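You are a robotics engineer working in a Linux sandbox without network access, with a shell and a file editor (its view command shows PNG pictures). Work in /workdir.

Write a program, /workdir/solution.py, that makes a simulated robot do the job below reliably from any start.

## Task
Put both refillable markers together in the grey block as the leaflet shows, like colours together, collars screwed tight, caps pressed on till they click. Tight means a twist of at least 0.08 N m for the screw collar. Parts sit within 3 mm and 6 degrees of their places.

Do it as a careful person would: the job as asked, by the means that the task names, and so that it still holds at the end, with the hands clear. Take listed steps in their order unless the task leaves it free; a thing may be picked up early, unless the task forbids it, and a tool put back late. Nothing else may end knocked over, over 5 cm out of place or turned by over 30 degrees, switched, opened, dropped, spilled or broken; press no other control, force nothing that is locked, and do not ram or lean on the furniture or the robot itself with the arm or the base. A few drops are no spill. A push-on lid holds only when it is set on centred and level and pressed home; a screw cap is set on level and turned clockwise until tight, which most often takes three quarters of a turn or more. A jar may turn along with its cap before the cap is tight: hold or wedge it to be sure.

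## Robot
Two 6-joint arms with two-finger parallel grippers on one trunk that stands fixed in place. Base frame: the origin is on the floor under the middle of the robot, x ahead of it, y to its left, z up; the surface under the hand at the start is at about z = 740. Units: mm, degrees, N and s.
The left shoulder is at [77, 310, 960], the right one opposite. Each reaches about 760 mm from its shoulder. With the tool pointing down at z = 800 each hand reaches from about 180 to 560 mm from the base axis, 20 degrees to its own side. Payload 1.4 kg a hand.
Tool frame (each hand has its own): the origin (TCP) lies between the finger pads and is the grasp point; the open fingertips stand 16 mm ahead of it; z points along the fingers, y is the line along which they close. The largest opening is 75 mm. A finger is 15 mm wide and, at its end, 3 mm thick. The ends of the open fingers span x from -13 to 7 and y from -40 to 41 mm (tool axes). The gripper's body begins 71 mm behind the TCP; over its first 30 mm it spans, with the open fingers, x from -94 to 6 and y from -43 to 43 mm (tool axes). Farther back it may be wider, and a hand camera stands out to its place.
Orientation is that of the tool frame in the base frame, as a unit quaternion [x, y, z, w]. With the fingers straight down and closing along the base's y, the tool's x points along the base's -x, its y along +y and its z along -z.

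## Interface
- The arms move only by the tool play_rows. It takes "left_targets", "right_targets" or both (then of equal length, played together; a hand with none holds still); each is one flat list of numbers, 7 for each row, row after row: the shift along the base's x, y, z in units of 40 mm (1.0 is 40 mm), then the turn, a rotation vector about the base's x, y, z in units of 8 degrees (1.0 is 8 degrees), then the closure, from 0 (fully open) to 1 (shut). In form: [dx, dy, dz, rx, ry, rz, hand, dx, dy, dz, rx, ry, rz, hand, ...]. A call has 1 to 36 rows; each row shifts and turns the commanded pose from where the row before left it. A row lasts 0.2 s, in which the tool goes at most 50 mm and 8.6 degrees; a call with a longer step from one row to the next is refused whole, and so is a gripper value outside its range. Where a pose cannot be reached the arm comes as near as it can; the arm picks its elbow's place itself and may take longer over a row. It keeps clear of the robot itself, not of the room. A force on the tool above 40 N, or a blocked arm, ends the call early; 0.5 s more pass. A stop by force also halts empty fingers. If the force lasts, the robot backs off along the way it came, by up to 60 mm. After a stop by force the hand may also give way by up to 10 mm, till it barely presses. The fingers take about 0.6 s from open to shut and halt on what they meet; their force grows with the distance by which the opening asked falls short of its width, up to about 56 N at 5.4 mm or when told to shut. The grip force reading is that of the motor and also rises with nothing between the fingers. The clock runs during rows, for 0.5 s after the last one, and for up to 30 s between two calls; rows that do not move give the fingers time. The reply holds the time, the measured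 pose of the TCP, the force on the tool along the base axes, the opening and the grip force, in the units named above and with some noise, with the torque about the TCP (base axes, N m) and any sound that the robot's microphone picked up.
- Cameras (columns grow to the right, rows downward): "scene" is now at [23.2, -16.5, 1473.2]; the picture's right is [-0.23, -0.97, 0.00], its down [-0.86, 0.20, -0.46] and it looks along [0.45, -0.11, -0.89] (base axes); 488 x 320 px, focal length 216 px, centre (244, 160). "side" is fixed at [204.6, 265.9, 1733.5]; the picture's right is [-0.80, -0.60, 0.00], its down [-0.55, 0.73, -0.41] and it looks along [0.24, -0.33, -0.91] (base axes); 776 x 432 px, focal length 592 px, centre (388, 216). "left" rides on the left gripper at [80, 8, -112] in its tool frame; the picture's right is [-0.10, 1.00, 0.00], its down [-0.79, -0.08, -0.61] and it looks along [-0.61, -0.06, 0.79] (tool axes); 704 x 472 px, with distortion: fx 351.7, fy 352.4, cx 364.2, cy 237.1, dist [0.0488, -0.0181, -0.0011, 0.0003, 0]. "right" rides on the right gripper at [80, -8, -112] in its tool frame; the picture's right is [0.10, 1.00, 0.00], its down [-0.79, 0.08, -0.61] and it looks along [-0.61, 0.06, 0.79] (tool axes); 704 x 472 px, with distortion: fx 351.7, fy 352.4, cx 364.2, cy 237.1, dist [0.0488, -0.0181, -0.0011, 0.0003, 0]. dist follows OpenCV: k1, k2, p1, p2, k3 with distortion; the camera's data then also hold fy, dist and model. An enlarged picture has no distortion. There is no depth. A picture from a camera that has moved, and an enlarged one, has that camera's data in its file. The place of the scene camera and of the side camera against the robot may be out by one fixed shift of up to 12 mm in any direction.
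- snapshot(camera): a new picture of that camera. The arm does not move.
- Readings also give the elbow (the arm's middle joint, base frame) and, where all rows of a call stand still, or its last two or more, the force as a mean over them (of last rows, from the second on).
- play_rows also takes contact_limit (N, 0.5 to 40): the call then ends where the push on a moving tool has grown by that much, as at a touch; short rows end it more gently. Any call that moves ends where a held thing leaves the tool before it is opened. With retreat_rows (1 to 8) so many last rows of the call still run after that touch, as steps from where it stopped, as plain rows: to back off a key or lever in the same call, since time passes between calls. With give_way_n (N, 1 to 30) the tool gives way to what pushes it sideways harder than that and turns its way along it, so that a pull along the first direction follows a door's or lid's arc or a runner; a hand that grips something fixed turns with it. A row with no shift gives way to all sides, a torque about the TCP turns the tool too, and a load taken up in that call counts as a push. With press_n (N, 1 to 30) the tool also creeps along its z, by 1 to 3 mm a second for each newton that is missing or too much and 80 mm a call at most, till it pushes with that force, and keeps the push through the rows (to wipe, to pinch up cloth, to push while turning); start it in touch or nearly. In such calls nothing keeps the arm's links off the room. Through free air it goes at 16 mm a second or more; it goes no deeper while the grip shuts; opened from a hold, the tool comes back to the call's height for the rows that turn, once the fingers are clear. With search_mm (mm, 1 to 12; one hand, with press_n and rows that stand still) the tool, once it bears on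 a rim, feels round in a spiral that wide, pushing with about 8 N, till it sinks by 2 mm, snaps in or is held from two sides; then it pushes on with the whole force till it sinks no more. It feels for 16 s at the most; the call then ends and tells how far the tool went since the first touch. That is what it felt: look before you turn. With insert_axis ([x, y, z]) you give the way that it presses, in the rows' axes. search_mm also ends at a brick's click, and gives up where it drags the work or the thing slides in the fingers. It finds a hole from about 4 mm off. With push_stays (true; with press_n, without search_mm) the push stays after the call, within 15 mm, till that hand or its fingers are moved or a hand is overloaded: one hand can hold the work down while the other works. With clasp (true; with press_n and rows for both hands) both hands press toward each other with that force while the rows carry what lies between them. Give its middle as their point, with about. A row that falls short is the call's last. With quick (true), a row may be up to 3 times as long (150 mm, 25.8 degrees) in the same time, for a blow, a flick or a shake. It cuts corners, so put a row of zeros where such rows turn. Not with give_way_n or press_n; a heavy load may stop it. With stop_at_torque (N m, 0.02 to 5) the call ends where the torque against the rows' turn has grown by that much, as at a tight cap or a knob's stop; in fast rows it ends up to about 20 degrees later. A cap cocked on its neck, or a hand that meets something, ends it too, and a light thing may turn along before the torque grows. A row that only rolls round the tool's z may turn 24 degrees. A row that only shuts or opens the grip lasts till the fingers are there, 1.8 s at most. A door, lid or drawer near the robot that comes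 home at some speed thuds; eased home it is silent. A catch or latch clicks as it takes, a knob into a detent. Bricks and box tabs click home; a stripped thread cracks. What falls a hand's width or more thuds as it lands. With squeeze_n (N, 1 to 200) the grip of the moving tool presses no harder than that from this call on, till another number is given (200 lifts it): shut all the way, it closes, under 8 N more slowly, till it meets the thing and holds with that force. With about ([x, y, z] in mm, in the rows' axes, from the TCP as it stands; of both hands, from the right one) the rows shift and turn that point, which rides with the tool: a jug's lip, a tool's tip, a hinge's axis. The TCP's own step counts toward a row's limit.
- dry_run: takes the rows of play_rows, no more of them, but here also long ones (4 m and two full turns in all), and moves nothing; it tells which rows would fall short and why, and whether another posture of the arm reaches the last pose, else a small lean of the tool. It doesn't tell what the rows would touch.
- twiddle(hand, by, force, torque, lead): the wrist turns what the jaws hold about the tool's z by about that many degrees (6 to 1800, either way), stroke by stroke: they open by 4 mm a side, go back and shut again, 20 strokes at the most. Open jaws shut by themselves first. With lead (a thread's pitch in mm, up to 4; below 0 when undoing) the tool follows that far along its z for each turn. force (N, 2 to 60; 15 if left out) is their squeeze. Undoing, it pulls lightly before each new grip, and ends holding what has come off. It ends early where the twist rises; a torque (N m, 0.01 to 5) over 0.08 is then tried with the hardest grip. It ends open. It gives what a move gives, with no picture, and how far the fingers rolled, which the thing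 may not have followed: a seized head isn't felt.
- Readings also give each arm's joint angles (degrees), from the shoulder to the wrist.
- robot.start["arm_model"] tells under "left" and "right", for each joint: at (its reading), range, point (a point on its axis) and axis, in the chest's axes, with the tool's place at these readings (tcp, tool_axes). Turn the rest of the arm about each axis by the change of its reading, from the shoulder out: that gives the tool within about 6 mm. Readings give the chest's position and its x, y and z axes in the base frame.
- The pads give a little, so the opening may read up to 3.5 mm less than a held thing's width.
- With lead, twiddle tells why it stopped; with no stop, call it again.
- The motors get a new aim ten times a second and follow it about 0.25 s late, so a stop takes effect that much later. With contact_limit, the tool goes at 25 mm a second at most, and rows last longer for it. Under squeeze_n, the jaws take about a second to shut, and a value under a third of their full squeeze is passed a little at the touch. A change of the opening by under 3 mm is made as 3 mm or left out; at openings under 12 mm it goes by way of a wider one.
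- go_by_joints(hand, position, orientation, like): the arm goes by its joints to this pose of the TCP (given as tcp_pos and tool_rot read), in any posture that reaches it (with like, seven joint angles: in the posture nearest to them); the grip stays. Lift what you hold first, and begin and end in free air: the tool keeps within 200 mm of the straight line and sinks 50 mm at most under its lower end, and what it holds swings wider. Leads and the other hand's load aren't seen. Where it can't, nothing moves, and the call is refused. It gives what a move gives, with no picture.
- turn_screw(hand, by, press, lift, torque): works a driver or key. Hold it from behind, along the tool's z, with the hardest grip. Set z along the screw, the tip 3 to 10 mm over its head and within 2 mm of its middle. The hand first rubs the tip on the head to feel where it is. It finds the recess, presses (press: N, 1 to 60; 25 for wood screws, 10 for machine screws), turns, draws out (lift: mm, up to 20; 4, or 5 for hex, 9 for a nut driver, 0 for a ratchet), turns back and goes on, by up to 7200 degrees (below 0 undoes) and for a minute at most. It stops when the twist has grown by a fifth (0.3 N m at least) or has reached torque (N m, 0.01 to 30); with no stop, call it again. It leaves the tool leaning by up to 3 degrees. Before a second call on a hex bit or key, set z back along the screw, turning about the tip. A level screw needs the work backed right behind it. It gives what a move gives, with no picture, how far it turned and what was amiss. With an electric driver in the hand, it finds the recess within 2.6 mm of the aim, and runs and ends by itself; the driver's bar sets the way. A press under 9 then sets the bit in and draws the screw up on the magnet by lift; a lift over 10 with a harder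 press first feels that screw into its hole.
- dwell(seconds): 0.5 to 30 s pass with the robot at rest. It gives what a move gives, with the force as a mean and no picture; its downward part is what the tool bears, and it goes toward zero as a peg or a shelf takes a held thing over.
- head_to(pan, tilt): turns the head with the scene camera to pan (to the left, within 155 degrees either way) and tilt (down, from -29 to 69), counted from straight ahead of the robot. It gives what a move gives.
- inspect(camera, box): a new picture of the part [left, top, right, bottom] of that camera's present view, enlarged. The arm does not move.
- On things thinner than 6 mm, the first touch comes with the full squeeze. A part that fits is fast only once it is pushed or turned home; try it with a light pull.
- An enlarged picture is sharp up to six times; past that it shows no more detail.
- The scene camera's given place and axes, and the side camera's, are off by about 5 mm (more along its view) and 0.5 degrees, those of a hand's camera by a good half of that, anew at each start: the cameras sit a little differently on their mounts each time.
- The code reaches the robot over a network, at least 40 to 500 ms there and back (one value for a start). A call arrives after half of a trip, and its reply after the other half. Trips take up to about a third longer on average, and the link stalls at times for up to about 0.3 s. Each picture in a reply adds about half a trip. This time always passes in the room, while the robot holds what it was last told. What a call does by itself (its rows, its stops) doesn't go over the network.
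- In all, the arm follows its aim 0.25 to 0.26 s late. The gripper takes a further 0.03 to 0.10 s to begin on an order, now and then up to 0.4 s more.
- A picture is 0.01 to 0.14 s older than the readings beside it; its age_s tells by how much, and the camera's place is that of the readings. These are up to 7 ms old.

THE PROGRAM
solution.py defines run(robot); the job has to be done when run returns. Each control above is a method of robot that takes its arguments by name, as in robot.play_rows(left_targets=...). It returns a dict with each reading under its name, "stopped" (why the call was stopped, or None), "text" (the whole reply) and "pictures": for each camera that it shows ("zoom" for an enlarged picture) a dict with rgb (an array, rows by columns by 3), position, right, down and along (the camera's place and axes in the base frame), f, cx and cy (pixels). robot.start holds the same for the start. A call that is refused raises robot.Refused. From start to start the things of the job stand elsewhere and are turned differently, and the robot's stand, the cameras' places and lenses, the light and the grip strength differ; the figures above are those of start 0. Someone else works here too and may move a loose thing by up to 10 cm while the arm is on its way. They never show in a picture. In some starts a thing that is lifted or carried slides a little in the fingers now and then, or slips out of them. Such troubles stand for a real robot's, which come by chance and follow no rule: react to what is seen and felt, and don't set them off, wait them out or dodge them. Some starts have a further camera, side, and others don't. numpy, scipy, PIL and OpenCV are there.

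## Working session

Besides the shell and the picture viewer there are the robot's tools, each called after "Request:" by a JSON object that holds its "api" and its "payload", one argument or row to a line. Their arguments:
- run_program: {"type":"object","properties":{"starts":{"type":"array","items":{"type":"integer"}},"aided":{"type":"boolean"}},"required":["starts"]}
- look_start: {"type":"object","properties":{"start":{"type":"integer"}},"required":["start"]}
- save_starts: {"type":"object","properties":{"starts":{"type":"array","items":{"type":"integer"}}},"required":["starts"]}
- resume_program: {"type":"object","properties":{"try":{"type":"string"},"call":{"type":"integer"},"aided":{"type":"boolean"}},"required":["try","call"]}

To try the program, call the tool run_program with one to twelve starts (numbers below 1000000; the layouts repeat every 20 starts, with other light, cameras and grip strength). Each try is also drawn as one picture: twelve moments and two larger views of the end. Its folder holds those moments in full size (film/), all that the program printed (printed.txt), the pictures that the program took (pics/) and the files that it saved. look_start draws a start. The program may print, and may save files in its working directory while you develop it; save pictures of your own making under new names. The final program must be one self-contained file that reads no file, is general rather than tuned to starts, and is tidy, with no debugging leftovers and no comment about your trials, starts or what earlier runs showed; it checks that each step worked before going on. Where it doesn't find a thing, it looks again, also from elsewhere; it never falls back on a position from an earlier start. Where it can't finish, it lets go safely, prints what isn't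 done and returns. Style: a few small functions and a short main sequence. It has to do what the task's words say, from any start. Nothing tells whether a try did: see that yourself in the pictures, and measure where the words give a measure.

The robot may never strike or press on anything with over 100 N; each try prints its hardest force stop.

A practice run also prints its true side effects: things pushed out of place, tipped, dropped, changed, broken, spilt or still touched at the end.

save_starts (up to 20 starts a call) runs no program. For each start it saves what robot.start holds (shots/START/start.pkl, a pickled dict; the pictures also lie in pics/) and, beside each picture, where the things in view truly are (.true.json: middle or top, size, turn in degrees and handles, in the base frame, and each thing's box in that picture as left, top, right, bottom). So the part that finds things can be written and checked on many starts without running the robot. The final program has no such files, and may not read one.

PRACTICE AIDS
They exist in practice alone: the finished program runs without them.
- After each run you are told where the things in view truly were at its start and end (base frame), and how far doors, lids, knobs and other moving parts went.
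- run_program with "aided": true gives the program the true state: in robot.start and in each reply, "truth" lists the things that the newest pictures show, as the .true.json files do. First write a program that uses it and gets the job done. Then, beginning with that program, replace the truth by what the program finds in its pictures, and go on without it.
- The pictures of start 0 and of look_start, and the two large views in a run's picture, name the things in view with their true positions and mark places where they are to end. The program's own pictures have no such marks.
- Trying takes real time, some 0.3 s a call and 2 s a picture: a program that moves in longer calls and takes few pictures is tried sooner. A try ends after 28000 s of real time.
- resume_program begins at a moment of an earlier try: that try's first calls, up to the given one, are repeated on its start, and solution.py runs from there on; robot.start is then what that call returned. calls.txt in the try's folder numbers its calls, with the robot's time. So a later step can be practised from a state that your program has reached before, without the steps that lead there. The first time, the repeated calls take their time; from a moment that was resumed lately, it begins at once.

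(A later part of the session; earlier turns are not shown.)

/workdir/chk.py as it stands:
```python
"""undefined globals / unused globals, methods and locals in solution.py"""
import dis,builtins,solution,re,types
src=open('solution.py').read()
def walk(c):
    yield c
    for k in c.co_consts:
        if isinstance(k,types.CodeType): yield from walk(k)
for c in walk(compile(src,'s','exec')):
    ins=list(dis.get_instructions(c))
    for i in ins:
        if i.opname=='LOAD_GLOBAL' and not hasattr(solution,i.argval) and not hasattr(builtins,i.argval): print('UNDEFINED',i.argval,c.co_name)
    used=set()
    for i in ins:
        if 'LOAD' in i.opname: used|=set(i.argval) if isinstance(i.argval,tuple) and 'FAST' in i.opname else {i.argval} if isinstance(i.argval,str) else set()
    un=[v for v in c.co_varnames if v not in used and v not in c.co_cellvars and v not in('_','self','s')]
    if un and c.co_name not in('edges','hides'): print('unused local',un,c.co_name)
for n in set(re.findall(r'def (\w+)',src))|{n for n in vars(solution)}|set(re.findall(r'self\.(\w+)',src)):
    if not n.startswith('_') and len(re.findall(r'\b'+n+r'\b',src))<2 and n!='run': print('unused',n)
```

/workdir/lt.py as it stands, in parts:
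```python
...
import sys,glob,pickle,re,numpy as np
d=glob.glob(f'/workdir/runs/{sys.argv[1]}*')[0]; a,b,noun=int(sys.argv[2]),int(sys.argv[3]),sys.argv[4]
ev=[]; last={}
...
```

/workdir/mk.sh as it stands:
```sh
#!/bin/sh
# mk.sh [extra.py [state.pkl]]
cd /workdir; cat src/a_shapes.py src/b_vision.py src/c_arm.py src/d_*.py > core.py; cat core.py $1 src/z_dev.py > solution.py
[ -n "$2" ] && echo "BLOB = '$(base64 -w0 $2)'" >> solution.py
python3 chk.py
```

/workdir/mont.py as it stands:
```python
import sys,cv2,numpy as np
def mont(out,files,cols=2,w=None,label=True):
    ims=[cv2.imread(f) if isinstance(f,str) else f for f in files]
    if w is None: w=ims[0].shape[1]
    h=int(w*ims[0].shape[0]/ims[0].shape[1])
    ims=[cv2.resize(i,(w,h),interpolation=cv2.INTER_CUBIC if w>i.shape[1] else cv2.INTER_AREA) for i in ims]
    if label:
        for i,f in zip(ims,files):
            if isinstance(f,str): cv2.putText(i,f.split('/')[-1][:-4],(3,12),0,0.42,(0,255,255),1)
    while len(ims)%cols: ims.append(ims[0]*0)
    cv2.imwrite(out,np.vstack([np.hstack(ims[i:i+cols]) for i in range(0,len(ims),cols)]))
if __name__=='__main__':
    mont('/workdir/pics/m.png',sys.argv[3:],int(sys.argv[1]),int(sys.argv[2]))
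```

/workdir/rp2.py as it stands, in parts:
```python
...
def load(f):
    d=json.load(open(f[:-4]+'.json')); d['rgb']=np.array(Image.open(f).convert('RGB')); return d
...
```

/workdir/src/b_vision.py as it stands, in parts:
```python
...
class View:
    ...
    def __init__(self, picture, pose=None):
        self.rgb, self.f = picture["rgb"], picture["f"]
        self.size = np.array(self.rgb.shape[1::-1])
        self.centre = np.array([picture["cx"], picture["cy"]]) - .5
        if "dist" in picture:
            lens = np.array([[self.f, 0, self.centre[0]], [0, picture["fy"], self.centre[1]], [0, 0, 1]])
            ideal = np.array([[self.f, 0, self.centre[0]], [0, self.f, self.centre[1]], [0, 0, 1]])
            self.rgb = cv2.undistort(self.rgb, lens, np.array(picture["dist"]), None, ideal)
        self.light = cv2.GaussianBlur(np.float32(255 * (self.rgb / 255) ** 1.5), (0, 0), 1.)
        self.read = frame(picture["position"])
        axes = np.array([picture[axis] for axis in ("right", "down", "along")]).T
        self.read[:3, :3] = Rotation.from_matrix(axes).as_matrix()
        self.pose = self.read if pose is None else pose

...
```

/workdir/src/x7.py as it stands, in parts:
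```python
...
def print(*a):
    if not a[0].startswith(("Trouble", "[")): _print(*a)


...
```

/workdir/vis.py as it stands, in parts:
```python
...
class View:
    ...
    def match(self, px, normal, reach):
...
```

Request:
{"api": "run_program", "payload": {
  "starts": [143,144,145,146,147,148,149,150,151,152]
}}

```text
start 143: the program ran to its end; ended at 1456 s after 804 calls; force stops 0; side effects: none; picture: runs/041_start143/film.png
truly, at the start (base frame, mm): marker barrel middle [610.0, 135.0, 792.0], turned -90.0 degrees; mixing ball middle [470.0, 230.0, 760.0], turned -90.0 degrees; paint valve middle [470.0, 130.0, 765.0], turned -90.0 degrees; foam ring middle [535.0, 205.0, 755.0], turned -90.0 degrees; felt nib middle [470.0, 180.0, 767.0], turned -90.0 degrees; marker barrel middle [610.0, -135.0, 792.0], turned -90.0 degrees; mixing ball middle [470.0, -230.0, 760.0], turned -90.0 degrees; paint valve middle [470.0, -130.0, 765.0], turned -90.0 degrees; felt nib middle [470.0, -180.0, 767.0], turned -90.0 degrees; screw collar middle [537.0, 135.0, 771.0], turned -90.0 degrees; marker cap middle [610.0, 210.0, 782.0], turned -90.0 degrees; screw collar middle [537.0, -135.0, 771.0], turned -90.0 degrees; marker cap middle [610.0, -210.0, 782.0], turned -90.0 degrees
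truly, at the end (base frame, mm): marker barrel middle [541.0, 45.0, 801.0], turned -90.0 degrees; mixing ball middle [541.0, 43.0, 781.0], turned -120.0 degrees; paint valve middle [541.0, 45.0, 840.0], turned -95.0 degrees; foam ring middle [541.0, 45.0, 850.0], turned -108.0 degrees; felt nib middle [541.0, 45.0, 873.0], turned -101.0 degrees; marker barrel middle [540.0, -45.0, 801.0], turned -90.0 degrees; paint valve middle [540.0, -45.0, 840.0], turned -84.0 degrees; screw collar middle [541.0, 45.0, 850.0], turned -99.0 degrees; marker cap middle [541.0, 45.0, 862.0], turned -109.0 degrees; screw collar middle [540.0, -45.0, 850.0], turned -81.0 degrees; marker cap middle [540.0, -45.0, 862.0], turned -69.0 degrees; filling block middle [540.0, 0.0, 762.0], turned -90.0 degrees; marker ware board middle [540.0, 0.0, 749.0], turned -90.0 degrees
Trouble: the orange marker is not where it was
Both markers are put together.

start 144: the program ran to its end; ended at 1215 s after 784 calls; force stops 0; side effects: none; picture: runs/041_start144/film.png
truly, at the start (base frame, mm): marker barrel middle [610.0, 135.0, 792.0], turned -90.0 degrees; mixing ball middle [470.0, 230.0, 760.0], turned -90.0 degrees; paint valve middle [470.0, 130.0, 765.0], turned -90.0 degrees; foam ring middle [535.0, 205.0, 755.0], turned -90.0 degrees; felt nib middle [470.0, 180.0, 767.0], turned -90.0 degrees; marker barrel middle [610.0, -135.0, 792.0], turned -90.0 degrees; mixing ball middle [470.0, -230.0, 760.0], turned -90.0 degrees; paint valve middle [470.0, -130.0, 765.0], turned -90.0 degrees; foam ring middle [535.0, -205.0, 755.0], turned -90.0 degrees; felt nib middle [470.0, -180.0, 767.0], turned -90.0 degrees; screw collar middle [537.0, 135.0,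 771.0], turned -90.0 degrees; marker cap middle [610.0, 210.0, 782.0], turned -90.0 degrees; screw collar middle [537.0, -135.0, 771.0], turned -90.0 degrees; marker cap middle [610.0, -210.0, 782.0], turned -90.0 degrees
truly, at the end (base frame, mm): marker barrel middle [541.0, 45.0, 801.0], turned -90.0 degrees; mixing ball middle [540.0, 43.0, 781.0], turned -121.0 degrees; paint valve middle [541.0, 45.0, 840.0], turned -88.0 degrees; foam ring middle [541.0, 45.0, 850.0], turned -98.0 degrees; felt nib middle [541.0, 45.0, 873.0], turned -96.0 degrees; marker barrel middle [540.0, -45.0, 801.0], turned -90.0 degrees; mixing ball middle [541.0, -44.0, 781.0], turned -65.0 degrees; paint valve middle [540.0, -45.0, 840.0], turned -81.0 degrees; foam ring middle [540.0, -45.0, 850.0], turned -74.0 degrees; felt nib middle [540.0, -45.0, 873.0], turned -78.0 degrees; screw collar middle [541.0, 45.0, 850.0], turned -99.0 degrees; marker cap middle [541.0, 45.0, 862.0], turned -112.0 degrees; screw collar middle [540.0, -45.0, 850.0], turned -81.0 degrees; marker cap middle [540.0, -45.0, 862.0], turned -70.0 degrees; filling block middle [540.0, 0.0, 762.0], turned -90.0 degrees; marker ware board middle [540.0, 0.0, 749.0], turned -90.0 degrees
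Trouble: the orange cap is not where it was
Both markers are put together.

start 145: the program ran to its end; ended at 1049 s after 758 calls; force stops 0; side effects: none; picture: runs/041_start145/film.png
truly, at the start (base frame, mm): marker barrel middle [610.0, 135.0, 792.0], turned -90.0 degrees; mixing ball middle [470.0, 230.0, 760.0], turned -90.0 degrees; paint valve middle [470.0, 130.0, 765.0], turned -90.0 degrees; foam ring middle [535.0, 205.0, 755.0], turned -90.0 degrees; felt nib middle [470.0, 180.0, 767.0], turned -90.0 degrees; marker barrel middle [610.0, -135.0, 792.0], turned -90.0 degrees; mixing ball middle [470.0, -230.0, 760.0], turned -90.0 degrees; paint valve middle [470.0, -130.0, 765.0], turned -90.0 degrees; foam ring middle [535.0, -205.0, 755.0], turned -90.0 degrees; felt nib middle [470.0, -180.0, 767.0], turned -90.0 degrees; screw collar middle [537.0, 135.0, 771.0], turned -90.0 degrees; marker cap middle [610.0, 210.0, 782.0], turned -90.0 degrees; screw collar middle [537.0, -135.0, 771.0], turned -90.0 degrees; marker cap middle [610.0, -210.0, 782.0], turned -90.0 degrees
truly, at the end (base frame, mm): marker barrel middle [541.0, 45.0, 801.0], turned -90.0 degrees; mixing ball middle [542.0, 46.0, 781.0], turned -103.0 degrees; paint valve middle [541.0, 44.0, 840.0], turned -86.0 degrees; foam ring middle [540.0, 44.0, 850.0], turned -107.0 degrees; felt nib middle [541.0, 45.0, 873.0], turned -95.0 degrees; marker barrel middle [541.0, -45.0, 801.0], turned -91.0 degrees; mixing ball middle [541.0, -44.0, 781.0], turned -70.0 degrees; paint valve middle [541.0, -45.0, 840.0], turned -87.0 degrees; foam ring middle [540.0, -45.0, 850.0], turned -72.0 degrees; felt nib middle [541.0, -45.0, 873.0], turned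 -75.0 degrees; screw collar middle [541.0, 45.0, 850.0], turned -99.0 degrees; marker cap middle [541.0, 45.0, 862.0], turned -109.0 degrees; screw collar middle [541.0, -45.0, 850.0], turned -82.0 degrees; marker cap middle [541.0, -45.0, 862.0], turned -70.0 degrees; filling block middle [540.0, 0.0, 762.0], turned -90.0 degrees; marker ware board middle [540.0, 0.0, 749.0], turned -90.0 degrees
Trouble: the right arm was stopped
Both markers are put together.

start 146: the program ran to its end; ended at 1177 s after 823 calls; force stops 0; side effects: none; picture: runs/041_start146/film.png
truly, at the start (base frame, mm): marker barrel middle [610.0, 135.0, 792.0], turned -90.0 degrees; mixing ball middle [470.0, 230.0, 760.0], turned -90.0 degrees; paint valve middle [470.0, 130.0, 765.0], turned -90.0 degrees; foam ring middle [535.0, 205.0, 755.0], turned -90.0 degrees; felt nib middle [470.0, 180.0, 767.0], turned -90.0 degrees; marker barrel middle [610.0, -135.0, 792.0], turned -90.0 degrees; mixing ball middle [470.0, -230.0, 760.0], turned -90.0 degrees; paint valve middle [470.0, -130.0, 765.0], turned -90.0 degrees; foam ring middle [535.0, -205.0, 755.0], turned -90.0 degrees; felt nib middle [470.0, -180.0, 767.0], turned -90.0 degrees; screw collar middle [537.0, 135.0, 771.0], turned -90.0 degrees; marker cap middle [610.0, 210.0, 782.0], turned -90.0 degrees; screw collar middle [537.0, -135.0, 771.0], turned -90.0 degrees; marker cap middle [610.0, -210.0, 782.0], turned -90.0 degrees
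truly, at the end (base frame, mm): marker barrel middle [540.0, 45.0, 801.0], turned -90.0 degrees; mixing ball middle [542.0, 47.0, 781.0], turned -80.0 degrees; paint valve middle [540.0, 45.0, 840.0], turned -98.0 degrees; foam ring middle [540.0, 45.0, 850.0], turned -115.0 degrees; felt nib middle [541.0, 45.0, 873.0], turned -96.0 degrees; marker barrel middle [541.0, -45.0, 801.0], turned -90.0 degrees; mixing ball middle [540.0, -43.0, 781.0], turned -62.0 degrees; paint valve middle [541.0, -45.0, 840.0], turned -89.0 degrees; foam ring middle [542.0, -46.0, 850.0], turned -72.0 degrees; felt nib middle [541.0, -44.0, 873.0], turned -77.0 degrees; screw collar middle [540.0, 45.0, 850.0], turned -99.0 degrees; marker cap middle [540.0, 45.0, 862.0], turned -108.0 degrees; screw collar middle [541.0, -45.0, 850.0], turned -72.0 degrees; marker cap middle [541.0, -45.0, 862.0], turned -68.0 degrees; filling block middle [540.0, 0.0, 762.0], turned -90.0 degrees
Trouble: the blue collar is not where it was
Both markers are put together.

start 147: the program ran to its end; ended at 1062 s after 766 calls; force stops 0; side effects: none; picture: runs/041_start147/film.png
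truly, at the start (base frame, mm): marker barrel middle [610.0, 135.0, 792.0], turned -90.0 degrees; mixing ball middle [470.0, 230.0, 760.0], turned -90.0 degrees; paint valve middle [470.0, 130.0, 765.0], turned -90.0 degrees; foam ring middle [535.0, 205.0, 755.0], turned -90.0 degrees; felt nib middle [470.0, 180.0, 767.0], turned -90.0 degrees; marker barrel middle [610.0, -135.0, 792.0], turned -90.0 degrees; mixing ball middle [470.0, -230.0, 760.0], turned -90.0 degrees; paint valve middle [470.0, -130.0, 765.0], turned -90.0 degrees; foam ring middle [535.0, -205.0, 755.0], turned -90.0 degrees; felt nib middle [470.0, -180.0, 767.0], turned -90.0 degrees; screw collar middle [537.0, 135.0, 771.0], turned -90.0 degrees; marker cap middle [610.0, 210.0, 782.0], turned -90.0 degrees; screw collar middle [537.0, -135.0, 771.0], turned -90.0 degrees; marker cap middle [610.0, -210.0, 782.0], turned -90.0 degrees; filling block middle [540.0, 0.0, 762.0], turned -90.0 degrees; marker ware board middle [540.0, 0.0, 749.0], turned -90.0 degrees
truly, at the end (base frame, mm): marker barrel middle [540.0, 45.0, 801.0], turned -90.0 degrees; mixing ball middle [542.0, 45.0, 781.0], turned -131.0 degrees; paint valve middle [540.0, 45.0, 840.0], turned -113.0 degrees; foam ring middle [541.0, 45.0, 850.0], turned -123.0 degrees; felt nib middle [541.0, 45.0, 873.0], turned -97.0 degrees; marker barrel middle [541.0, -45.0, 801.0], turned -91.0 degrees; paint valve middle [540.0, -45.0, 840.0], turned -88.0 degrees; foam ring middle [540.0, -45.0, 850.0], turned -71.0 degrees; felt nib middle [541.0, -45.0, 873.0], turned -77.0 degrees; screw collar middle [540.0, 45.0, 850.0], turned -98.0 degrees; marker cap middle [540.0, 45.0, 862.0], turned -109.0 degrees; screw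 collar middle [541.0, -45.0, 850.0], turned -82.0 degrees; marker cap middle [541.0, -45.0, 862.0], turned -71.0 degrees; filling block middle [540.0, 0.0, 762.0], turned -90.0 degrees; marker ware board middle [540.0, 0.0, 749.0], turned -90.0 degrees
Both markers are put together.

start 148: the program ran to its end; ended at 1179 s after 802 calls; force stops 0; side effects: none; picture: runs/041_start148/film.png
truly, at the start (base frame, mm): marker barrel middle [610.0, 135.0, 792.0], turned -90.0 degrees; paint valve middle [470.0, 130.0, 765.0], turned -90.0 degrees; foam ring middle [535.0, 205.0, 755.0], turned -90.0 degrees; felt nib middle [470.0, 180.0, 767.0], turned -90.0 degrees; marker barrel middle [610.0, -135.0, 792.0], turned -90.0 degrees; paint valve middle [470.0, -130.0, 765.0], turned -90.0 degrees; foam ring middle [535.0, -205.0, 755.0], turned -90.0 degrees; felt nib middle [470.0, -180.0, 767.0], turned -90.0 degrees; screw collar middle [537.0, 135.0, 771.0], turned -90.0 degrees; marker cap middle [610.0, 210.0, 782.0], turned -90.0 degrees; screw collar middle [537.0, -135.0, 771.0], turned -90.0 degrees; marker cap middle [610.0, -210.0, 782.0], turned -90.0 degrees
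truly, at the end (base frame, mm): marker barrel middle [540.0, 45.0, 801.0], turned -90.0 degrees; paint valve middle [540.0, 45.0, 840.0], turned -91.0 degrees; foam ring middle [540.0, 45.0, 850.0], turned -102.0 degrees; felt nib middle [540.0, 45.0, 873.0], turned -94.0 degrees; marker barrel middle [541.0, -45.0, 801.0], turned -90.0 degrees; paint valve middle [540.0, -45.0, 840.0], turned -92.0 degrees; foam ring middle [541.0, -45.0, 850.0], turned -78.0 degrees; felt nib middle [541.0, -45.0, 873.0], turned -76.0 degrees; screw collar middle [540.0, 45.0, 850.0], turned -99.0 degrees; marker cap middle [540.0, 45.0, 862.0], turned -113.0 degrees; screw collar middle [541.0, -45.0, 850.0], turned -81.0 degrees; marker cap middle [541.0, -45.0, 862.0], turned -69.0 degrees; filling block middle [540.0, 0.0, 762.0], turned -90.0 degrees; marker ware board middle [540.0, 0.0, 749.0], turned -90.0 degrees
Trouble: the orange nib sat too high
Both markers are put together.

start 149: the program ran to its end; ended at 1110 s after 810 calls; force stops 0; side effects: none; picture: runs/041_start149/film.png
truly, at the start (base frame, mm): marker barrel middle [610.0, 135.0, 792.0], turned -90.0 degrees; mixing ball middle [470.0, 230.0, 760.0], turned -90.0 degrees; paint valve middle [470.0, 130.0, 765.0], turned -90.0 degrees; foam ring middle [535.0, 205.0, 755.0], turned -90.0 degrees; felt nib middle [470.0, 180.0, 767.0], turned -90.0 degrees; marker barrel middle [610.0, -135.0, 792.0], turned -90.0 degrees; mixing ball middle [470.0, -230.0, 760.0], turned -90.0 degrees; paint valve middle [470.0, -130.0, 765.0], turned -90.0 degrees; foam ring middle [535.0, -205.0, 755.0], turned -90.0 degrees; felt nib middle [470.0, -180.0, 767.0], turned -90.0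 degrees; screw collar middle [537.0, 135.0, 771.0], turned -90.0 degrees; marker cap middle [610.0, 210.0, 782.0], turned -90.0 degrees; screw collar middle [537.0, -135.0, 771.0], turned -90.0 degrees; marker cap middle [610.0, -210.0, 782.0], turned -90.0 degrees
truly, at the end (base frame, mm): marker barrel middle [540.0, 45.0, 801.0], turned -90.0 degrees; mixing ball middle [540.0, 45.0, 781.0], turned -98.0 degrees; paint valve middle [541.0, 45.0, 840.0], turned -98.0 degrees; foam ring middle [541.0, 45.0, 850.0], turned -118.0 degrees; felt nib middle [540.0, 45.0, 873.0], turned -109.0 degrees; marker barrel middle [541.0, -45.0, 801.0], turned -91.0 degrees; mixing ball middle [542.0, -46.0, 781.0], turned -70.0 degrees; paint valve middle [540.0, -45.0, 840.0], turned -91.0 degrees; foam ring middle [540.0, -44.0, 850.0], turned -77.0 degrees; felt nib middle [541.0, -45.0, 873.0], turned -89.0 degrees; screw collar middle [540.0, 45.0, 850.0], turned -99.0 degrees; marker cap middle [540.0, 45.0, 862.0], turned -109.0 degrees; screw collar middle [541.0, -45.0, 850.0], turned -81.0 degrees; marker cap middle [541.0, -45.0, 862.0], turned -71.0 degrees; filling block middle [540.0, 0.0, 762.0], turned -90.0 degrees; marker ware board middle [540.0, 0.0, 749.0], turned -90.0 degrees
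Trouble: the left arm was stopped
Both markers are put together.

start 150: the program ran to its end; ended at 1122 s after 759 calls; force stops 0; side effects: none; picture: runs/041_start150/film.png
truly, at the start (base frame, mm): marker barrel middle [610.0, 135.0, 792.0], turned -90.0 degrees; mixing ball middle [470.0, 230.0, 760.0], turned -90.0 degrees; paint valve middle [470.0, 130.0, 765.0], turned -90.0 degrees; foam ring middle [535.0, 205.0, 755.0], turned -90.0 degrees; felt nib middle [470.0, 180.0, 767.0], turned -90.0 degrees; marker barrel middle [610.0, -135.0, 792.0], turned -90.0 degrees; mixing ball middle [470.0, -230.0, 760.0], turned -90.0 degrees; paint valve middle [470.0, -130.0, 765.0], turned -90.0 degrees; foam ring middle [535.0, -205.0, 755.0], turned -90.0 degrees; felt nib middle [470.0, -180.0, 767.0], turned -90.0 degrees; screw collar middle [537.0, 135.0, 771.0], turned -90.0 degrees; marker cap middle [610.0, 210.0, 782.0], turned -90.0 degrees; screw collar middle [537.0, -135.0, 771.0], turned -90.0 degrees; marker cap middle [610.0, -210.0, 782.0], turned -90.0 degrees
truly, at the end (base frame, mm): marker barrel middle [541.0, 45.0, 801.0], turned -90.0 degrees; mixing ball middle [541.0, 46.0, 781.0], turned -102.0 degrees; paint valve middle [541.0, 45.0, 840.0], turned -93.0 degrees; foam ring middle [541.0, 45.0, 850.0], turned -107.0 degrees; felt nib middle [541.0, 45.0, 873.0], turned -102.0 degrees; marker barrel middle [540.0, -45.0, 801.0], turned -90.0 degrees; mixing ball middle [540.0, -46.0, 781.0], turned -72.0 degrees; paint valve middle [540.0, -45.0, 840.0], turned -85.0 degrees; foam ring middle [540.0, -46.0, 850.0], turned -73.0 degrees; felt nib middle [540.0, -46.0, 873.0], turned -68.0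 degrees; screw collar middle [541.0, 45.0, 850.0], turned -98.0 degrees; marker cap middle [541.0, 45.0, 862.0], turned -110.0 degrees; screw collar middle [540.0, -45.0, 850.0], turned -81.0 degrees; marker cap middle [540.0, -45.0, 862.0], turned -70.0 degrees; filling block middle [540.0, 0.0, 762.0], turned -90.0 degrees; marker ware board middle [540.0, 0.0, 749.0], turned -90.0 degrees
Trouble: the orange ring is not in its seat
Both markers are put together.

start 151: the program ran to its end; ended at 1004 s after 754 calls; force stops 0; side effects: none; picture: runs/041_start151/film.png
truly, at the start (base frame, mm): marker barrel middle [610.0, 135.0, 792.0], turned -90.0 degrees; mixing ball middle [470.0, 230.0, 760.0], turned -90.0 degrees; paint valve middle [470.0, 130.0, 765.0], turned -90.0 degrees; foam ring middle [535.0, 205.0, 755.0], turned -90.0 degrees; felt nib middle [470.0, 180.0, 767.0], turned -90.0 degrees; marker barrel middle [610.0, -135.0, 792.0], turned -90.0 degrees; mixing ball middle [470.0, -230.0, 760.0], turned -90.0 degrees; paint valve middle [470.0, -130.0, 765.0], turned -90.0 degrees; foam ring middle [535.0, -205.0, 755.0], turned -90.0 degrees; felt nib middle [470.0, -180.0, 767.0], turned -90.0 degrees; screw collar middle [537.0, 135.0, 771.0], turned -90.0 degrees; marker cap middle [610.0, 210.0, 782.0], turned -90.0 degrees; screw collar middle [537.0, -135.0, 771.0], turned -90.0 degrees; marker cap middle [610.0, -210.0, 782.0], turned -90.0 degrees; filling block middle [540.0, 0.0, 762.0], turned -90.0 degrees; marker ware board middle [540.0, 0.0, 749.0], turned -90.0 degrees
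truly, at the end (base frame, mm): marker barrel middle [541.0, 45.0, 801.0], turned -90.0 degrees; mixing ball middle [541.0, 45.0, 781.0], turned -87.0 degrees; paint valve middle [540.0, 45.0, 840.0], turned -92.0 degrees; foam ring middle [541.0, 45.0, 850.0], turned -107.0 degrees; felt nib middle [541.0, 45.0, 873.0], turned -104.0 degrees; marker barrel middle [541.0, -45.0, 801.0], turned -91.0 degrees; mixing ball middle [543.0, -45.0, 781.0], turned -88.0 degrees; paint valve middle [540.0, -45.0, 840.0], turned -83.0 degrees; foam ring middle [541.0, -45.0, 850.0], turned -68.0 degrees; felt nib middle [541.0, -45.0, 873.0], turned -80.0 degrees; screw collar middle [541.0, 45.0, 850.0], turned -99.0 degrees; marker cap middle [541.0, 45.0, 862.0], turned -109.0 degrees; screw collar middle [541.0, -45.0, 850.0], turned -82.0 degrees; marker cap middle [541.0, -45.0, 862.0], turned -70.0 degrees; filling block middle [540.0, 0.0, 762.0], turned -90.0 degrees; marker ware board middle [540.0, 0.0, 749.0], turned -90.0 degrees
Both markers are put together.

start 152: the program ran to its end; ended at 1080 s after 798 calls; force stops 0; side effects: none; picture: runs/041_start152/film.png
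truly, at the start (base frame, mm): marker barrel middle [610.0, 135.0, 792.0], turned -90.0 degrees; mixing ball middle [470.0, 230.0, 760.0], turned -90.0 degrees; paint valve middle [470.0, 130.0, 765.0], turned -90.0 degrees; foam ring middle [535.0, 205.0, 755.0], turned -90.0 degrees; felt nib middle [470.0, 180.0, 767.0], turned -90.0 degrees; marker barrel middle [610.0, -135.0, 792.0], turned -90.0 degrees; mixing ball middle [470.0, -230.0, 760.0], turned -90.0 degrees; paint valve middle [470.0, -130.0, 765.0], turned -90.0 degrees; foam ring middle [535.0, -205.0, 755.0], turned -90.0 degrees; felt nib middle [470.0, -180.0, 767.0], turned -90.0 degrees; screw collar middle [537.0, 135.0, 771.0], turned -90.0 degrees; marker cap middle [610.0, 210.0, 782.0], turned -90.0 degrees; screw collar middle [537.0, -135.0, 771.0], turned -90.0 degrees; marker cap middle [610.0, -210.0, 782.0], turned -90.0 degrees
truly, at the end (base frame, mm): marker barrel middle [541.0, 45.0, 801.0], turned -90.0 degrees; mixing ball middle [540.0, 45.0, 781.0], turned -66.0 degrees; paint valve middle [541.0, 45.0, 840.0], turned -108.0 degrees; foam ring middle [541.0, 45.0, 850.0], turned -121.0 degrees; felt nib middle [541.0, 45.0, 873.0], turned -98.0 degrees; marker barrel middle [541.0, -45.0, 801.0], turned -90.0 degrees; paint valve middle [541.0, -45.0, 840.0], turned -89.0 degrees; foam ring middle [541.0, -45.0, 850.0], turned -73.0 degrees; felt nib middle [541.0, -45.0, 873.0], turned -80.0 degrees; screw collar middle [541.0, 45.0, 850.0], turned -99.0 degrees; marker cap middle [541.0, 45.0, 862.0], turned -110.0 degrees; screw collar middle [541.0, -45.0, 850.0], turned -79.0 degrees; marker cap middle [541.0, -45.0, 862.0], turned -71.0 degrees; filling block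 middle [540.0, 0.0, 762.0], turned -90.0 degrees; marker ware board middle [540.0, 0.0, 749.0], turned -90.0 degrees
Both markers are put together.
```

```bash
cd /workdir; ls runs/041_start145; grep -n -i "stop" runs/041_start145/calls.txt runs/041_start149/calls.txt | cut -c1-260 | head; sed -n 60,64p runs/041_start145/calls.txt | cut -c1-200; cat pm.py
```

```text
calls.txt
film
film.png
pics
printed.txt
solution.py
60 67.3 s play_rows
61 67.4 s inspect
62 67.6 s inspect
63 67.9 s inspect
64 70.2 s play_rows
import sys,glob,re
from mont import mont
run,cols,w,a,b=sys.argv[1],*map(int,sys.argv[2:6]); st=int(sys.argv[6]) if len(sys.argv)>6 else 1
calls=[int(l.split()[0]) for l in open(f'runs/{run}/calls.txt') if l.split()[-1] in('inspect','snapshot')]
fs=sorted([f for f in glob.glob(f'runs/{run}/pics/*.png') if not f.split('/')[-1].startswith('000')],key=lambda f:int(f.split('/')[-1].split('_')[0]))
print(len(calls),len(fs))
import cv2
ims=[]
for c,f in list(zip(calls,fs)):
    if a<=c<=b:
        im=cv2.resize(cv2.imread(f),(w,w*2//3),interpolation=cv2.INTER_AREA); cv2.putText(im,str(c),(3,14),0,.5,(0,255,255),1); ims.append(im)
mont('pics/m.png',ims[::st],cols,w)
```

View /workdir/runs/041_start143/film.png

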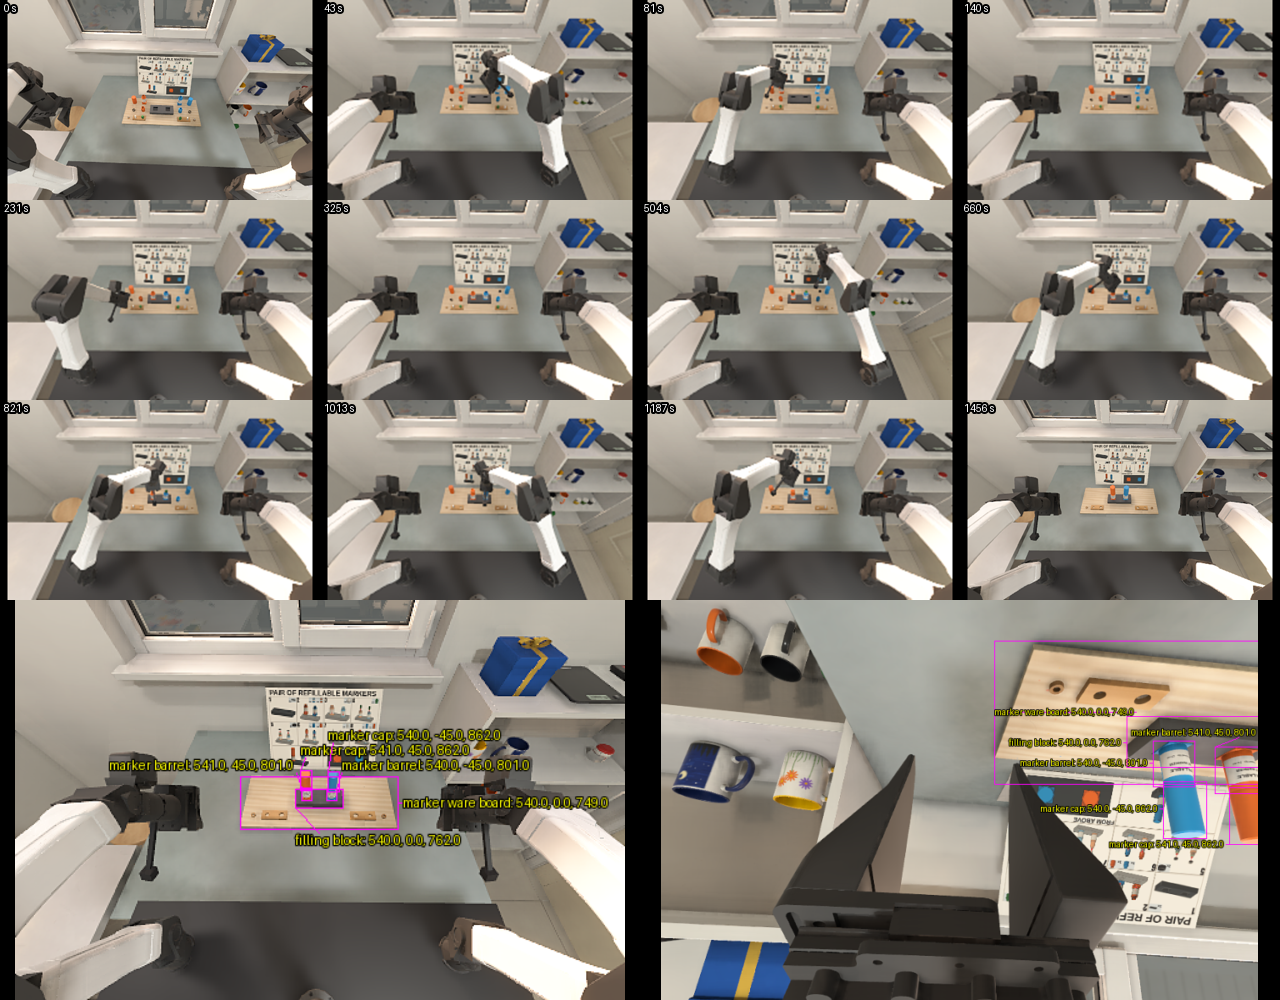

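```bash
cd /workdir && cat > steps.py <<'EOF'
"""steps.py RUN : calls at which the head looks;  steps.py COLS W RUN:CALL ... : pictures at or before these calls"""
import sys,glob,json,cv2
from mont import mont
def pics(run):
    calls=[int(l.split()[0]) for l in open(f'runs/{run}/calls.txt') if l.split()[-1] in('inspect','snapshot')]
    fs=sorted([f for f in glob.glob(f'runs/{run}/pics/*.png') if not f.split('/')[-1].startswith('000')],key=lambda f:int(f.split('/')[-1].split('_')[0]))
    return list(zip(calls,fs))
if len(sys.argv)==2:
    for d in sorted(glob.glob(f'runs/{sys.argv[1]}*')):
        print(d[5:],*[c for c,f in pics(d[5:]) if c>20 and json.load(open(f[:-4]+'.json'))['position'][2]>1400])
else:
    w=int(sys.argv[2]); ims=[]
    for a in sys.argv[3:]:
        r,cs=a.split(':'); r=r.replace('_','_start')
        for c in cs.split(','):
            c,f=[x for x in pics(r) if x[0]<=int(c)][-1]
            im=cv2.resize(cv2.imread(f)[::-1,::-1],(w,w*2//3),interpolation=cv2.INTER_AREA); cv2.putText(im,f'{r[9:]}:{c}',(3,14),0,.5,(0,0,255),2); ims.append(im)
    mont('pics/m.png',ims,int(sys.argv[1]),w)
EOF
python3 steps.py 041
```

```text
041_start143 42 96 136 170 207 241 277 315 365 485 615 655 695 753
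041_start144 42 80 121 154 183 221 261 299 331 451 577 617 655 667 733
041_start145 42 86 133 164 197 237 273 308 345 465 585 619 655 707
041_start146 42 86 133 166 197 249 287 321 355 475 497 633 673 713 765
041_start147 42 80 127 160 191 233 275 313 347 469 589 625 661 715
041_start148 42 86 124 155 186 226 266 302 342 464 592 664 700 752
041_start149 42 95 136 169 198 242 280 302 354 392 512 636 672 706 759
041_start150 42 86 127 158 189 225 261 305 339 459 586 620 656 707
041_start151 42 86 130 161 190 228 264 296 332 452 574 614 650 703
041_start152 42 88 130 165 200 246 290 330 364 488 616 656 694 747
```

```bash
cd /workdir && python3 steps.py 4 330 041_143:206,364,694 041_147:190 041_148:154,185 041_152:199 041_150:296
```

```text
(no output)
```

View /workdir/pics/m.png

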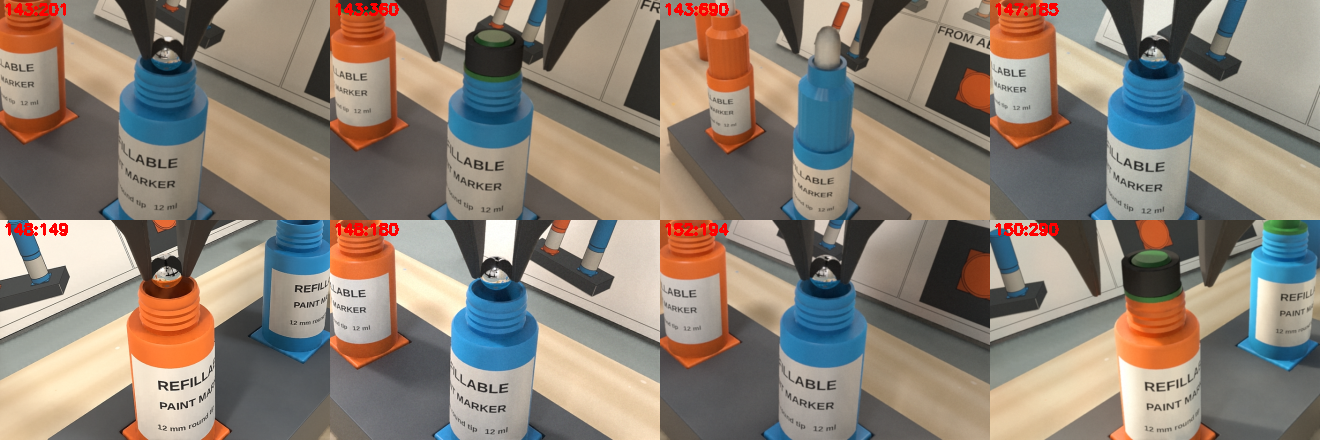

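```bash
cd /workdir && ./mk.sh && python3 steps.py 5 260 041_148:620,622,624,626,630 041_149:290,294,296,302 041_144:663
```

```text
unused restore
```

View /workdir/pics/m.png

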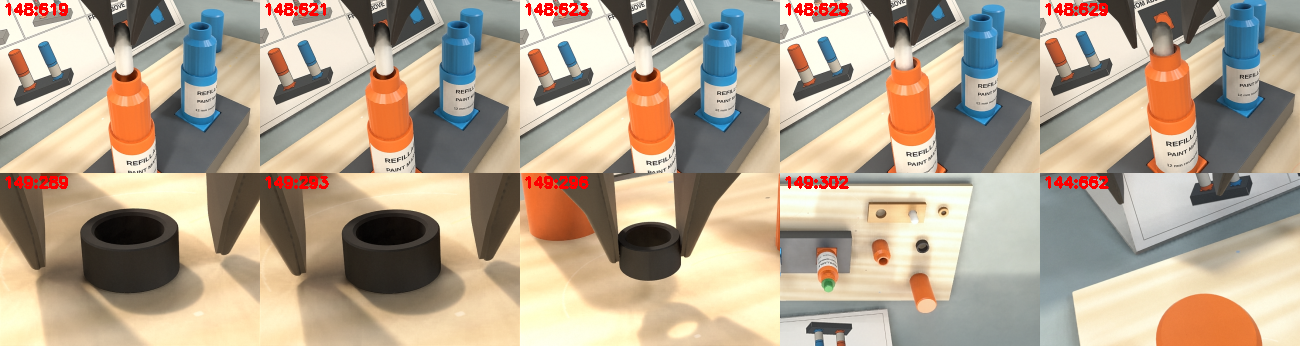

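Request:
{"api": "run_program", "payload": {
  "starts": [143,145,148,150],
  "aided": true
}}

```text
start 143: the program ran to its end; ended at 1502 s after 832 calls; force stops 0; side effects: none; picture: runs/042_start143/film.png
truly, at the start (base frame, mm): marker barrel middle [610.0, 135.0, 792.0], turned -90.0 degrees; mixing ball middle [470.0, 230.0, 760.0], turned -90.0 degrees; paint valve middle [470.0, 130.0, 765.0], turned -90.0 degrees; foam ring middle [535.0, 205.0, 755.0], turned -90.0 degrees; felt nib middle [470.0, 180.0, 767.0], turned -90.0 degrees; marker barrel middle [610.0, -135.0, 792.0], turned -90.0 degrees; mixing ball middle [470.0, -230.0, 760.0], turned -90.0 degrees; paint valve middle [470.0, -130.0, 765.0], turned -90.0 degrees; felt nib middle [470.0, -180.0, 767.0], turned -90.0 degrees; screw collar middle [537.0, 135.0, 771.0], turned -90.0 degrees; marker cap middle [610.0, 210.0, 782.0], turned -90.0 degrees; screw collar middle [537.0, -135.0, 771.0], turned -90.0 degrees; marker cap middle [610.0, -210.0, 782.0], turned -90.0 degrees
truly, at the end (base frame, mm): marker barrel middle [541.0, 45.0, 801.0], turned -91.0 degrees; mixing ball middle [540.0, 45.0, 781.0], turned -104.0 degrees; paint valve middle [541.0, 44.0, 840.0], turned -100.0 degrees; foam ring middle [541.0, 44.0, 850.0], turned -109.0 degrees; felt nib middle [541.0, 44.0, 873.0], turned -102.0 degrees; marker barrel middle [540.0, -45.0, 801.0], turned -90.0 degrees; paint valve middle [540.0, -45.0, 840.0], turned -86.0 degrees; screw collar middle [541.0, 45.0, 850.0], turned -165.0 degrees; marker cap middle [541.0, 45.0, 862.0], turned -109.0 degrees; screw collar middle [540.0, -45.0, 850.0], turned -81.0 degrees; marker cap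 middle [540.0, -45.0, 862.0], turned -69.0 degrees; filling block middle [540.0, 0.0, 762.0], turned -90.0 degrees; marker ware board middle [540.0, 0.0, 749.0], turned -90.0 degrees
Trouble: the orange collar is not where it was
Both markers are put together.

start 145: the program ran to its end; ended at 1090 s after 792 calls; force stops 0; side effects: none; picture: runs/042_start145/film.png
truly, at the start (base frame, mm): marker barrel middle [610.0, 135.0, 792.0], turned -90.0 degrees; mixing ball middle [470.0, 230.0, 760.0], turned -90.0 degrees; paint valve middle [470.0, 130.0, 765.0], turned -90.0 degrees; foam ring middle [535.0, 205.0, 755.0], turned -90.0 degrees; felt nib middle [470.0, 180.0, 767.0], turned -90.0 degrees; marker barrel middle [610.0, -135.0, 792.0], turned -90.0 degrees; mixing ball middle [470.0, -230.0, 760.0], turned -90.0 degrees; paint valve middle [470.0, -130.0, 765.0], turned -90.0 degrees; foam ring middle [535.0, -205.0, 755.0], turned -90.0 degrees; felt nib middle [470.0, -180.0, 767.0], turned -90.0 degrees; screw collar middle [537.0, 135.0, 771.0], turned -90.0 degrees; marker cap middle [610.0, 210.0, 782.0], turned -90.0 degrees; screw collar middle [537.0, -135.0, 771.0], turned -90.0 degrees; marker cap middle [610.0, -210.0, 782.0], turned -90.0 degrees
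truly, at the end (base frame, mm): marker barrel middle [541.0, 46.0, 801.0], turned -90.0 degrees; mixing ball middle [542.0, 45.0, 781.0], turned -96.0 degrees; paint valve middle [541.0, 45.0, 840.0], turned -96.0 degrees; foam ring middle [541.0, 45.0, 850.0], turned -126.0 degrees; felt nib middle [541.0, 46.0, 873.0], turned -108.0 degrees; marker barrel middle [540.0, -45.0, 801.0], turned -90.0 degrees; mixing ball middle [538.0, -46.0, 781.0], turned -56.0 degrees; paint valve middle [540.0, -45.0, 840.0], turned -74.0 degrees; foam ring middle [540.0, -45.0, 850.0], turned -67.0 degrees; felt nib middle [541.0, -45.0, 873.0], turned -96.0 degrees; screw collar middle [541.0, 46.0, 850.0], turned -99.0 degrees; marker cap middle [541.0, 46.0, 862.0], turned -111.0 degrees; screw collar middle [540.0, -45.0, 850.0], turned -70.0 degrees; marker cap middle [540.0, -45.0, 862.0], turned -71.0 degrees; filling block middle [540.0, 0.0, 762.0], turned -90.0 degrees; marker ware board middle [540.0, 0.0, 749.0], turned -90.0 degrees
Trouble: the blue collar is not where it was
Both markers are put together.

start 148: the program ran to its end; ended at 1140 s after 783 calls; force stops 0; side effects: none; picture: runs/042_start148/film.png
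truly, at the start (base frame, mm): marker barrel middle [610.0, 135.0, 792.0], turned -90.0 degrees; paint valve middle [470.0, 130.0, 765.0], turned -90.0 degrees; foam ring middle [535.0, 205.0, 755.0], turned -90.0 degrees; felt nib middle [470.0, 180.0, 767.0], turned -90.0 degrees; marker barrel middle [610.0, -135.0, 792.0], turned -90.0 degrees; paint valve middle [470.0, -130.0, 765.0], turned -90.0 degrees; foam ring middle [535.0, -205.0, 755.0], turned -90.0 degrees; felt nib middle [470.0, -180.0, 767.0], turned -90.0 degrees; screw collar middle [537.0, 135.0, 771.0], turned -90.0 degrees; marker cap middle [610.0, 210.0, 782.0], turned -90.0 degrees; screw collar middle [537.0, -135.0, 771.0], turned -90.0 degrees; marker cap middle [610.0, -210.0, 782.0], turned -90.0 degrees
truly, at the end (base frame, mm): marker barrel middle [541.0, 45.0, 801.0], turned -90.0 degrees; paint valve middle [542.0, 45.0, 840.0], turned -96.0 degrees; foam ring middle [542.0, 46.0, 850.0], turned -102.0 degrees; felt nib middle [541.0, 45.0, 873.0], turned -103.0 degrees; marker barrel middle [541.0, -45.0, 801.0], turned -91.0 degrees; paint valve middle [540.0, -45.0, 840.0], turned -88.0 degrees; foam ring middle [540.0, -45.0, 850.0], turned -71.0 degrees; felt nib middle [540.0, -45.0, 873.0], turned -78.0 degrees; screw collar middle [541.0, 45.0, 850.0], turned -99.0 degrees; marker cap middle [541.0, 45.0, 862.0], turned -111.0 degrees; screw collar middle [541.0, -45.0, 850.0], turned -82.0 degrees; marker cap middle [541.0, -45.0, 862.0], turned -78.0 degrees; filling block middle [540.0, 0.0, 762.0], turned -90.0 degrees; marker ware board middle [540.0, 0.0, 749.0], turned -90.0 degrees
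Trouble: the blue cap is not where it was
Both markers are put together.

start 150: the program ran to its end; ended at 1168 s after 806 calls; force stops 0; side effects: none; picture: runs/042_start150/film.png
truly, at the start (base frame, mm): marker barrel middle [610.0, 135.0, 792.0], turned -90.0 degrees; mixing ball middle [470.0, 230.0, 760.0], turned -90.0 degrees; paint valve middle [470.0, 130.0, 765.0], turned -90.0 degrees; foam ring middle [535.0, 205.0, 755.0], turned -90.0 degrees; felt nib middle [470.0, 180.0, 767.0], turned -90.0 degrees; marker barrel middle [610.0, -135.0, 792.0], turned -90.0 degrees; mixing ball middle [470.0, -230.0, 760.0], turned -90.0 degrees; paint valve middle [470.0, -130.0, 765.0], turned -90.0 degrees; foam ring middle [535.0, -205.0, 755.0], turned -90.0 degrees; felt nib middle [470.0, -180.0, 767.0], turned -90.0 degrees; screw collar middle [537.0, 135.0, 771.0], turned -90.0 degrees; marker cap middle [610.0, 210.0, 782.0], turned -90.0 degrees; screw collar middle [537.0, -135.0, 771.0], turned -90.0 degrees; marker cap middle [610.0, -210.0, 782.0], turned -90.0 degrees
truly, at the end (base frame, mm): marker barrel middle [540.0, 45.0, 801.0], turned -90.0 degrees; mixing ball middle [539.0, 46.0, 781.0], turned -117.0 degrees; paint valve middle [540.0, 46.0, 840.0], turned -91.0 degrees; foam ring middle [540.0, 46.0, 850.0], turned -113.0 degrees; felt nib middle [540.0, 45.0, 873.0], turned -98.0 degrees; marker barrel middle [540.0, -45.0, 801.0], turned -90.0 degrees; mixing ball middle [542.0, -46.0, 781.0], turned -78.0 degrees; paint valve middle [541.0, -45.0, 840.0], turned -94.0 degrees; foam ring middle [541.0, -45.0, 850.0], turned -70.0 degrees; felt nib middle [541.0, -45.0, 873.0], turned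 -88.0 degrees; screw collar middle [540.0, 45.0, 850.0], turned -99.0 degrees; marker cap middle [540.0, 45.0, 862.0], turned -111.0 degrees; screw collar middle [540.0, -45.0, 850.0], turned -14.0 degrees; marker cap middle [540.0, -45.0, 862.0], turned -69.0 degrees; filling block middle [540.0, 0.0, 762.0], turned -90.0 degrees; marker ware board middle [540.0, 0.0, 749.0], turned -90.0 degrees
Trouble: the blue collar is not where it was
Both markers are put together.
```

```bash
cd /workdir && for a in "143 collar" "145 collar" "148 cap" "150 collar"; do set -- $a; n=$(grep -m1 "Trouble" runs/042_start$1/log.txt | sed -E 's/^\[([0-9]+).*/\1/'); python3 lt.py 042_start$1 $((n-9)) $((n+45)) $2 | tr '\n' ' ' | cut -c1-420; echo; done
cat > t53.py <<'EOF'
import glob,re,sys,collections,numpy as np
D=collections.defaultdict(list)
for d in sorted(sum((glob.glob('runs/'+g+'*') for g in sys.argv[1:]),[])):
    best={}; ctx={}
    for l in open(d+'/log.txt'):
        m=re.match(r'\[(\d+)\] +(fit|far) (\S+) q (\S+)',l)
        if m: k=int(m[1]),m[3].split('_')[-1]; best[k]=max(best.get(k,0),float(m[4]))
        m=re.match(r'\[(\d+)\] joint \w+ (\w+) \[ *(\S+) +(\S+) +(\S+)',l)
        if m: ctx[int(m[1])]=ctx.get(int(m[1]),'seat ')+m[2]
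        m=re.match(r'\[(\d+)\] hold',l)
        if m: ctx[int(m[1])]='held '
    for (n,w),q in best.items():
        if n in ctx: D[ctx[n],w].append((q,d[5:8]+'_'+d[-3:]+':%d'%n))
for k,v in sorted(D.items()):
    v.sort()
    if v[0][0]<.68: print(k,len(v),'med',v[len(v)//2][0],*['%.2f %s'%x for x in v[:4]])
EOF
python3 t53.py 042 040_start138 040_start140 040_start141 031
```

```text
sv0.73(538,139 0°) g[0+0 r0,0,0] T(614,159,771 0°) TROUBLE@363 ar is not where it was  sv0.69(615,163 0°) g[28+0 r0,0,60] MADE@392 0.89(615,164,763.3 yaw0 0°) g[0+0 r0,0,60] p(2.5,-4.5,-42.6) p(1.8,-0.1,2.7) p(0.3,0.8,0.3) GRIP@406 26.8/25N T(614,159,787 0°) 

sv0.79(546,-146 0°) g[0+0 r0,0,0] T(543,-213,771 0°) TROUBLE@467 ar is not where it was  sv0.79(551,-224 0°) g[28+0 r0,0,60] MADE@496 0.95(550,-224,761.9 yaw180 0°) g[0+0 r0,0,0] p(0.6,-1.1,-46.2) p(-1.0,-0.3,-1.2) GRIP@506 26.5/24N T(542,-213,783 0°) 

sv0.82(615,-214 0°) g[0+0 r0,0,0] T(593,-148,782 0°) TROUBLE@707 ap is not where it was  sv0.81(597,-151 0°) g[34+0 r0,0,40] MADE@731 0.93(597,-151,755.6 yaw180 0°) g[0+0 r0,0,0] p(-0.6,-1.0,-56.0) p(-0.1,-0.1,-1.6) p(-1.3,-0.7,-1.3) GRIP@743 32.7/19N T(594,-148,795 0°) 

sv0.82(535,-135 0°) g[0+0 r0,0,0] T(599,-163,771 0°) TROUBLE@472 ar is not where it was  sv0.80(596,-162 0°) g[28+0 r0,0,-60] MADE@501 0.91(597,-162,756.6 yaw-180 0°) g[0+0 r0,0,-60] p(-5.5,3.6,-40.2) p(-0.3,-0.2,0.4) GRIP@511 26.7/24N T(600,-163,786 1°) 

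('held ring', 'barrel+') 118 med 0.84 0.56 042_145:321 0.65 040_138:483 0.67 040_141:497 0.68 042_143:343
('held ring', 'ring') 118 med 0.97 0.27 042_145:288 0.63 031_114:331 0.71 042_145:321 0.80 031_103:296
('held valve', 'valve') 124 med 0.92 0.65 031_103:201 0.67 031_103:197 0.67 031_103:199 0.68 031_103:190
('seat ring', 'barrel+') 25 med 0.87 0.67 040_138:485 0.67 042_148:317 0.72 042_150:302 0.75 031_103:298
('seat ring', 'ring') 25 med 0.88 0.65 040_140:387 0.68 040_140:386 0.78 042_143:305 0.78 042_143:373
```

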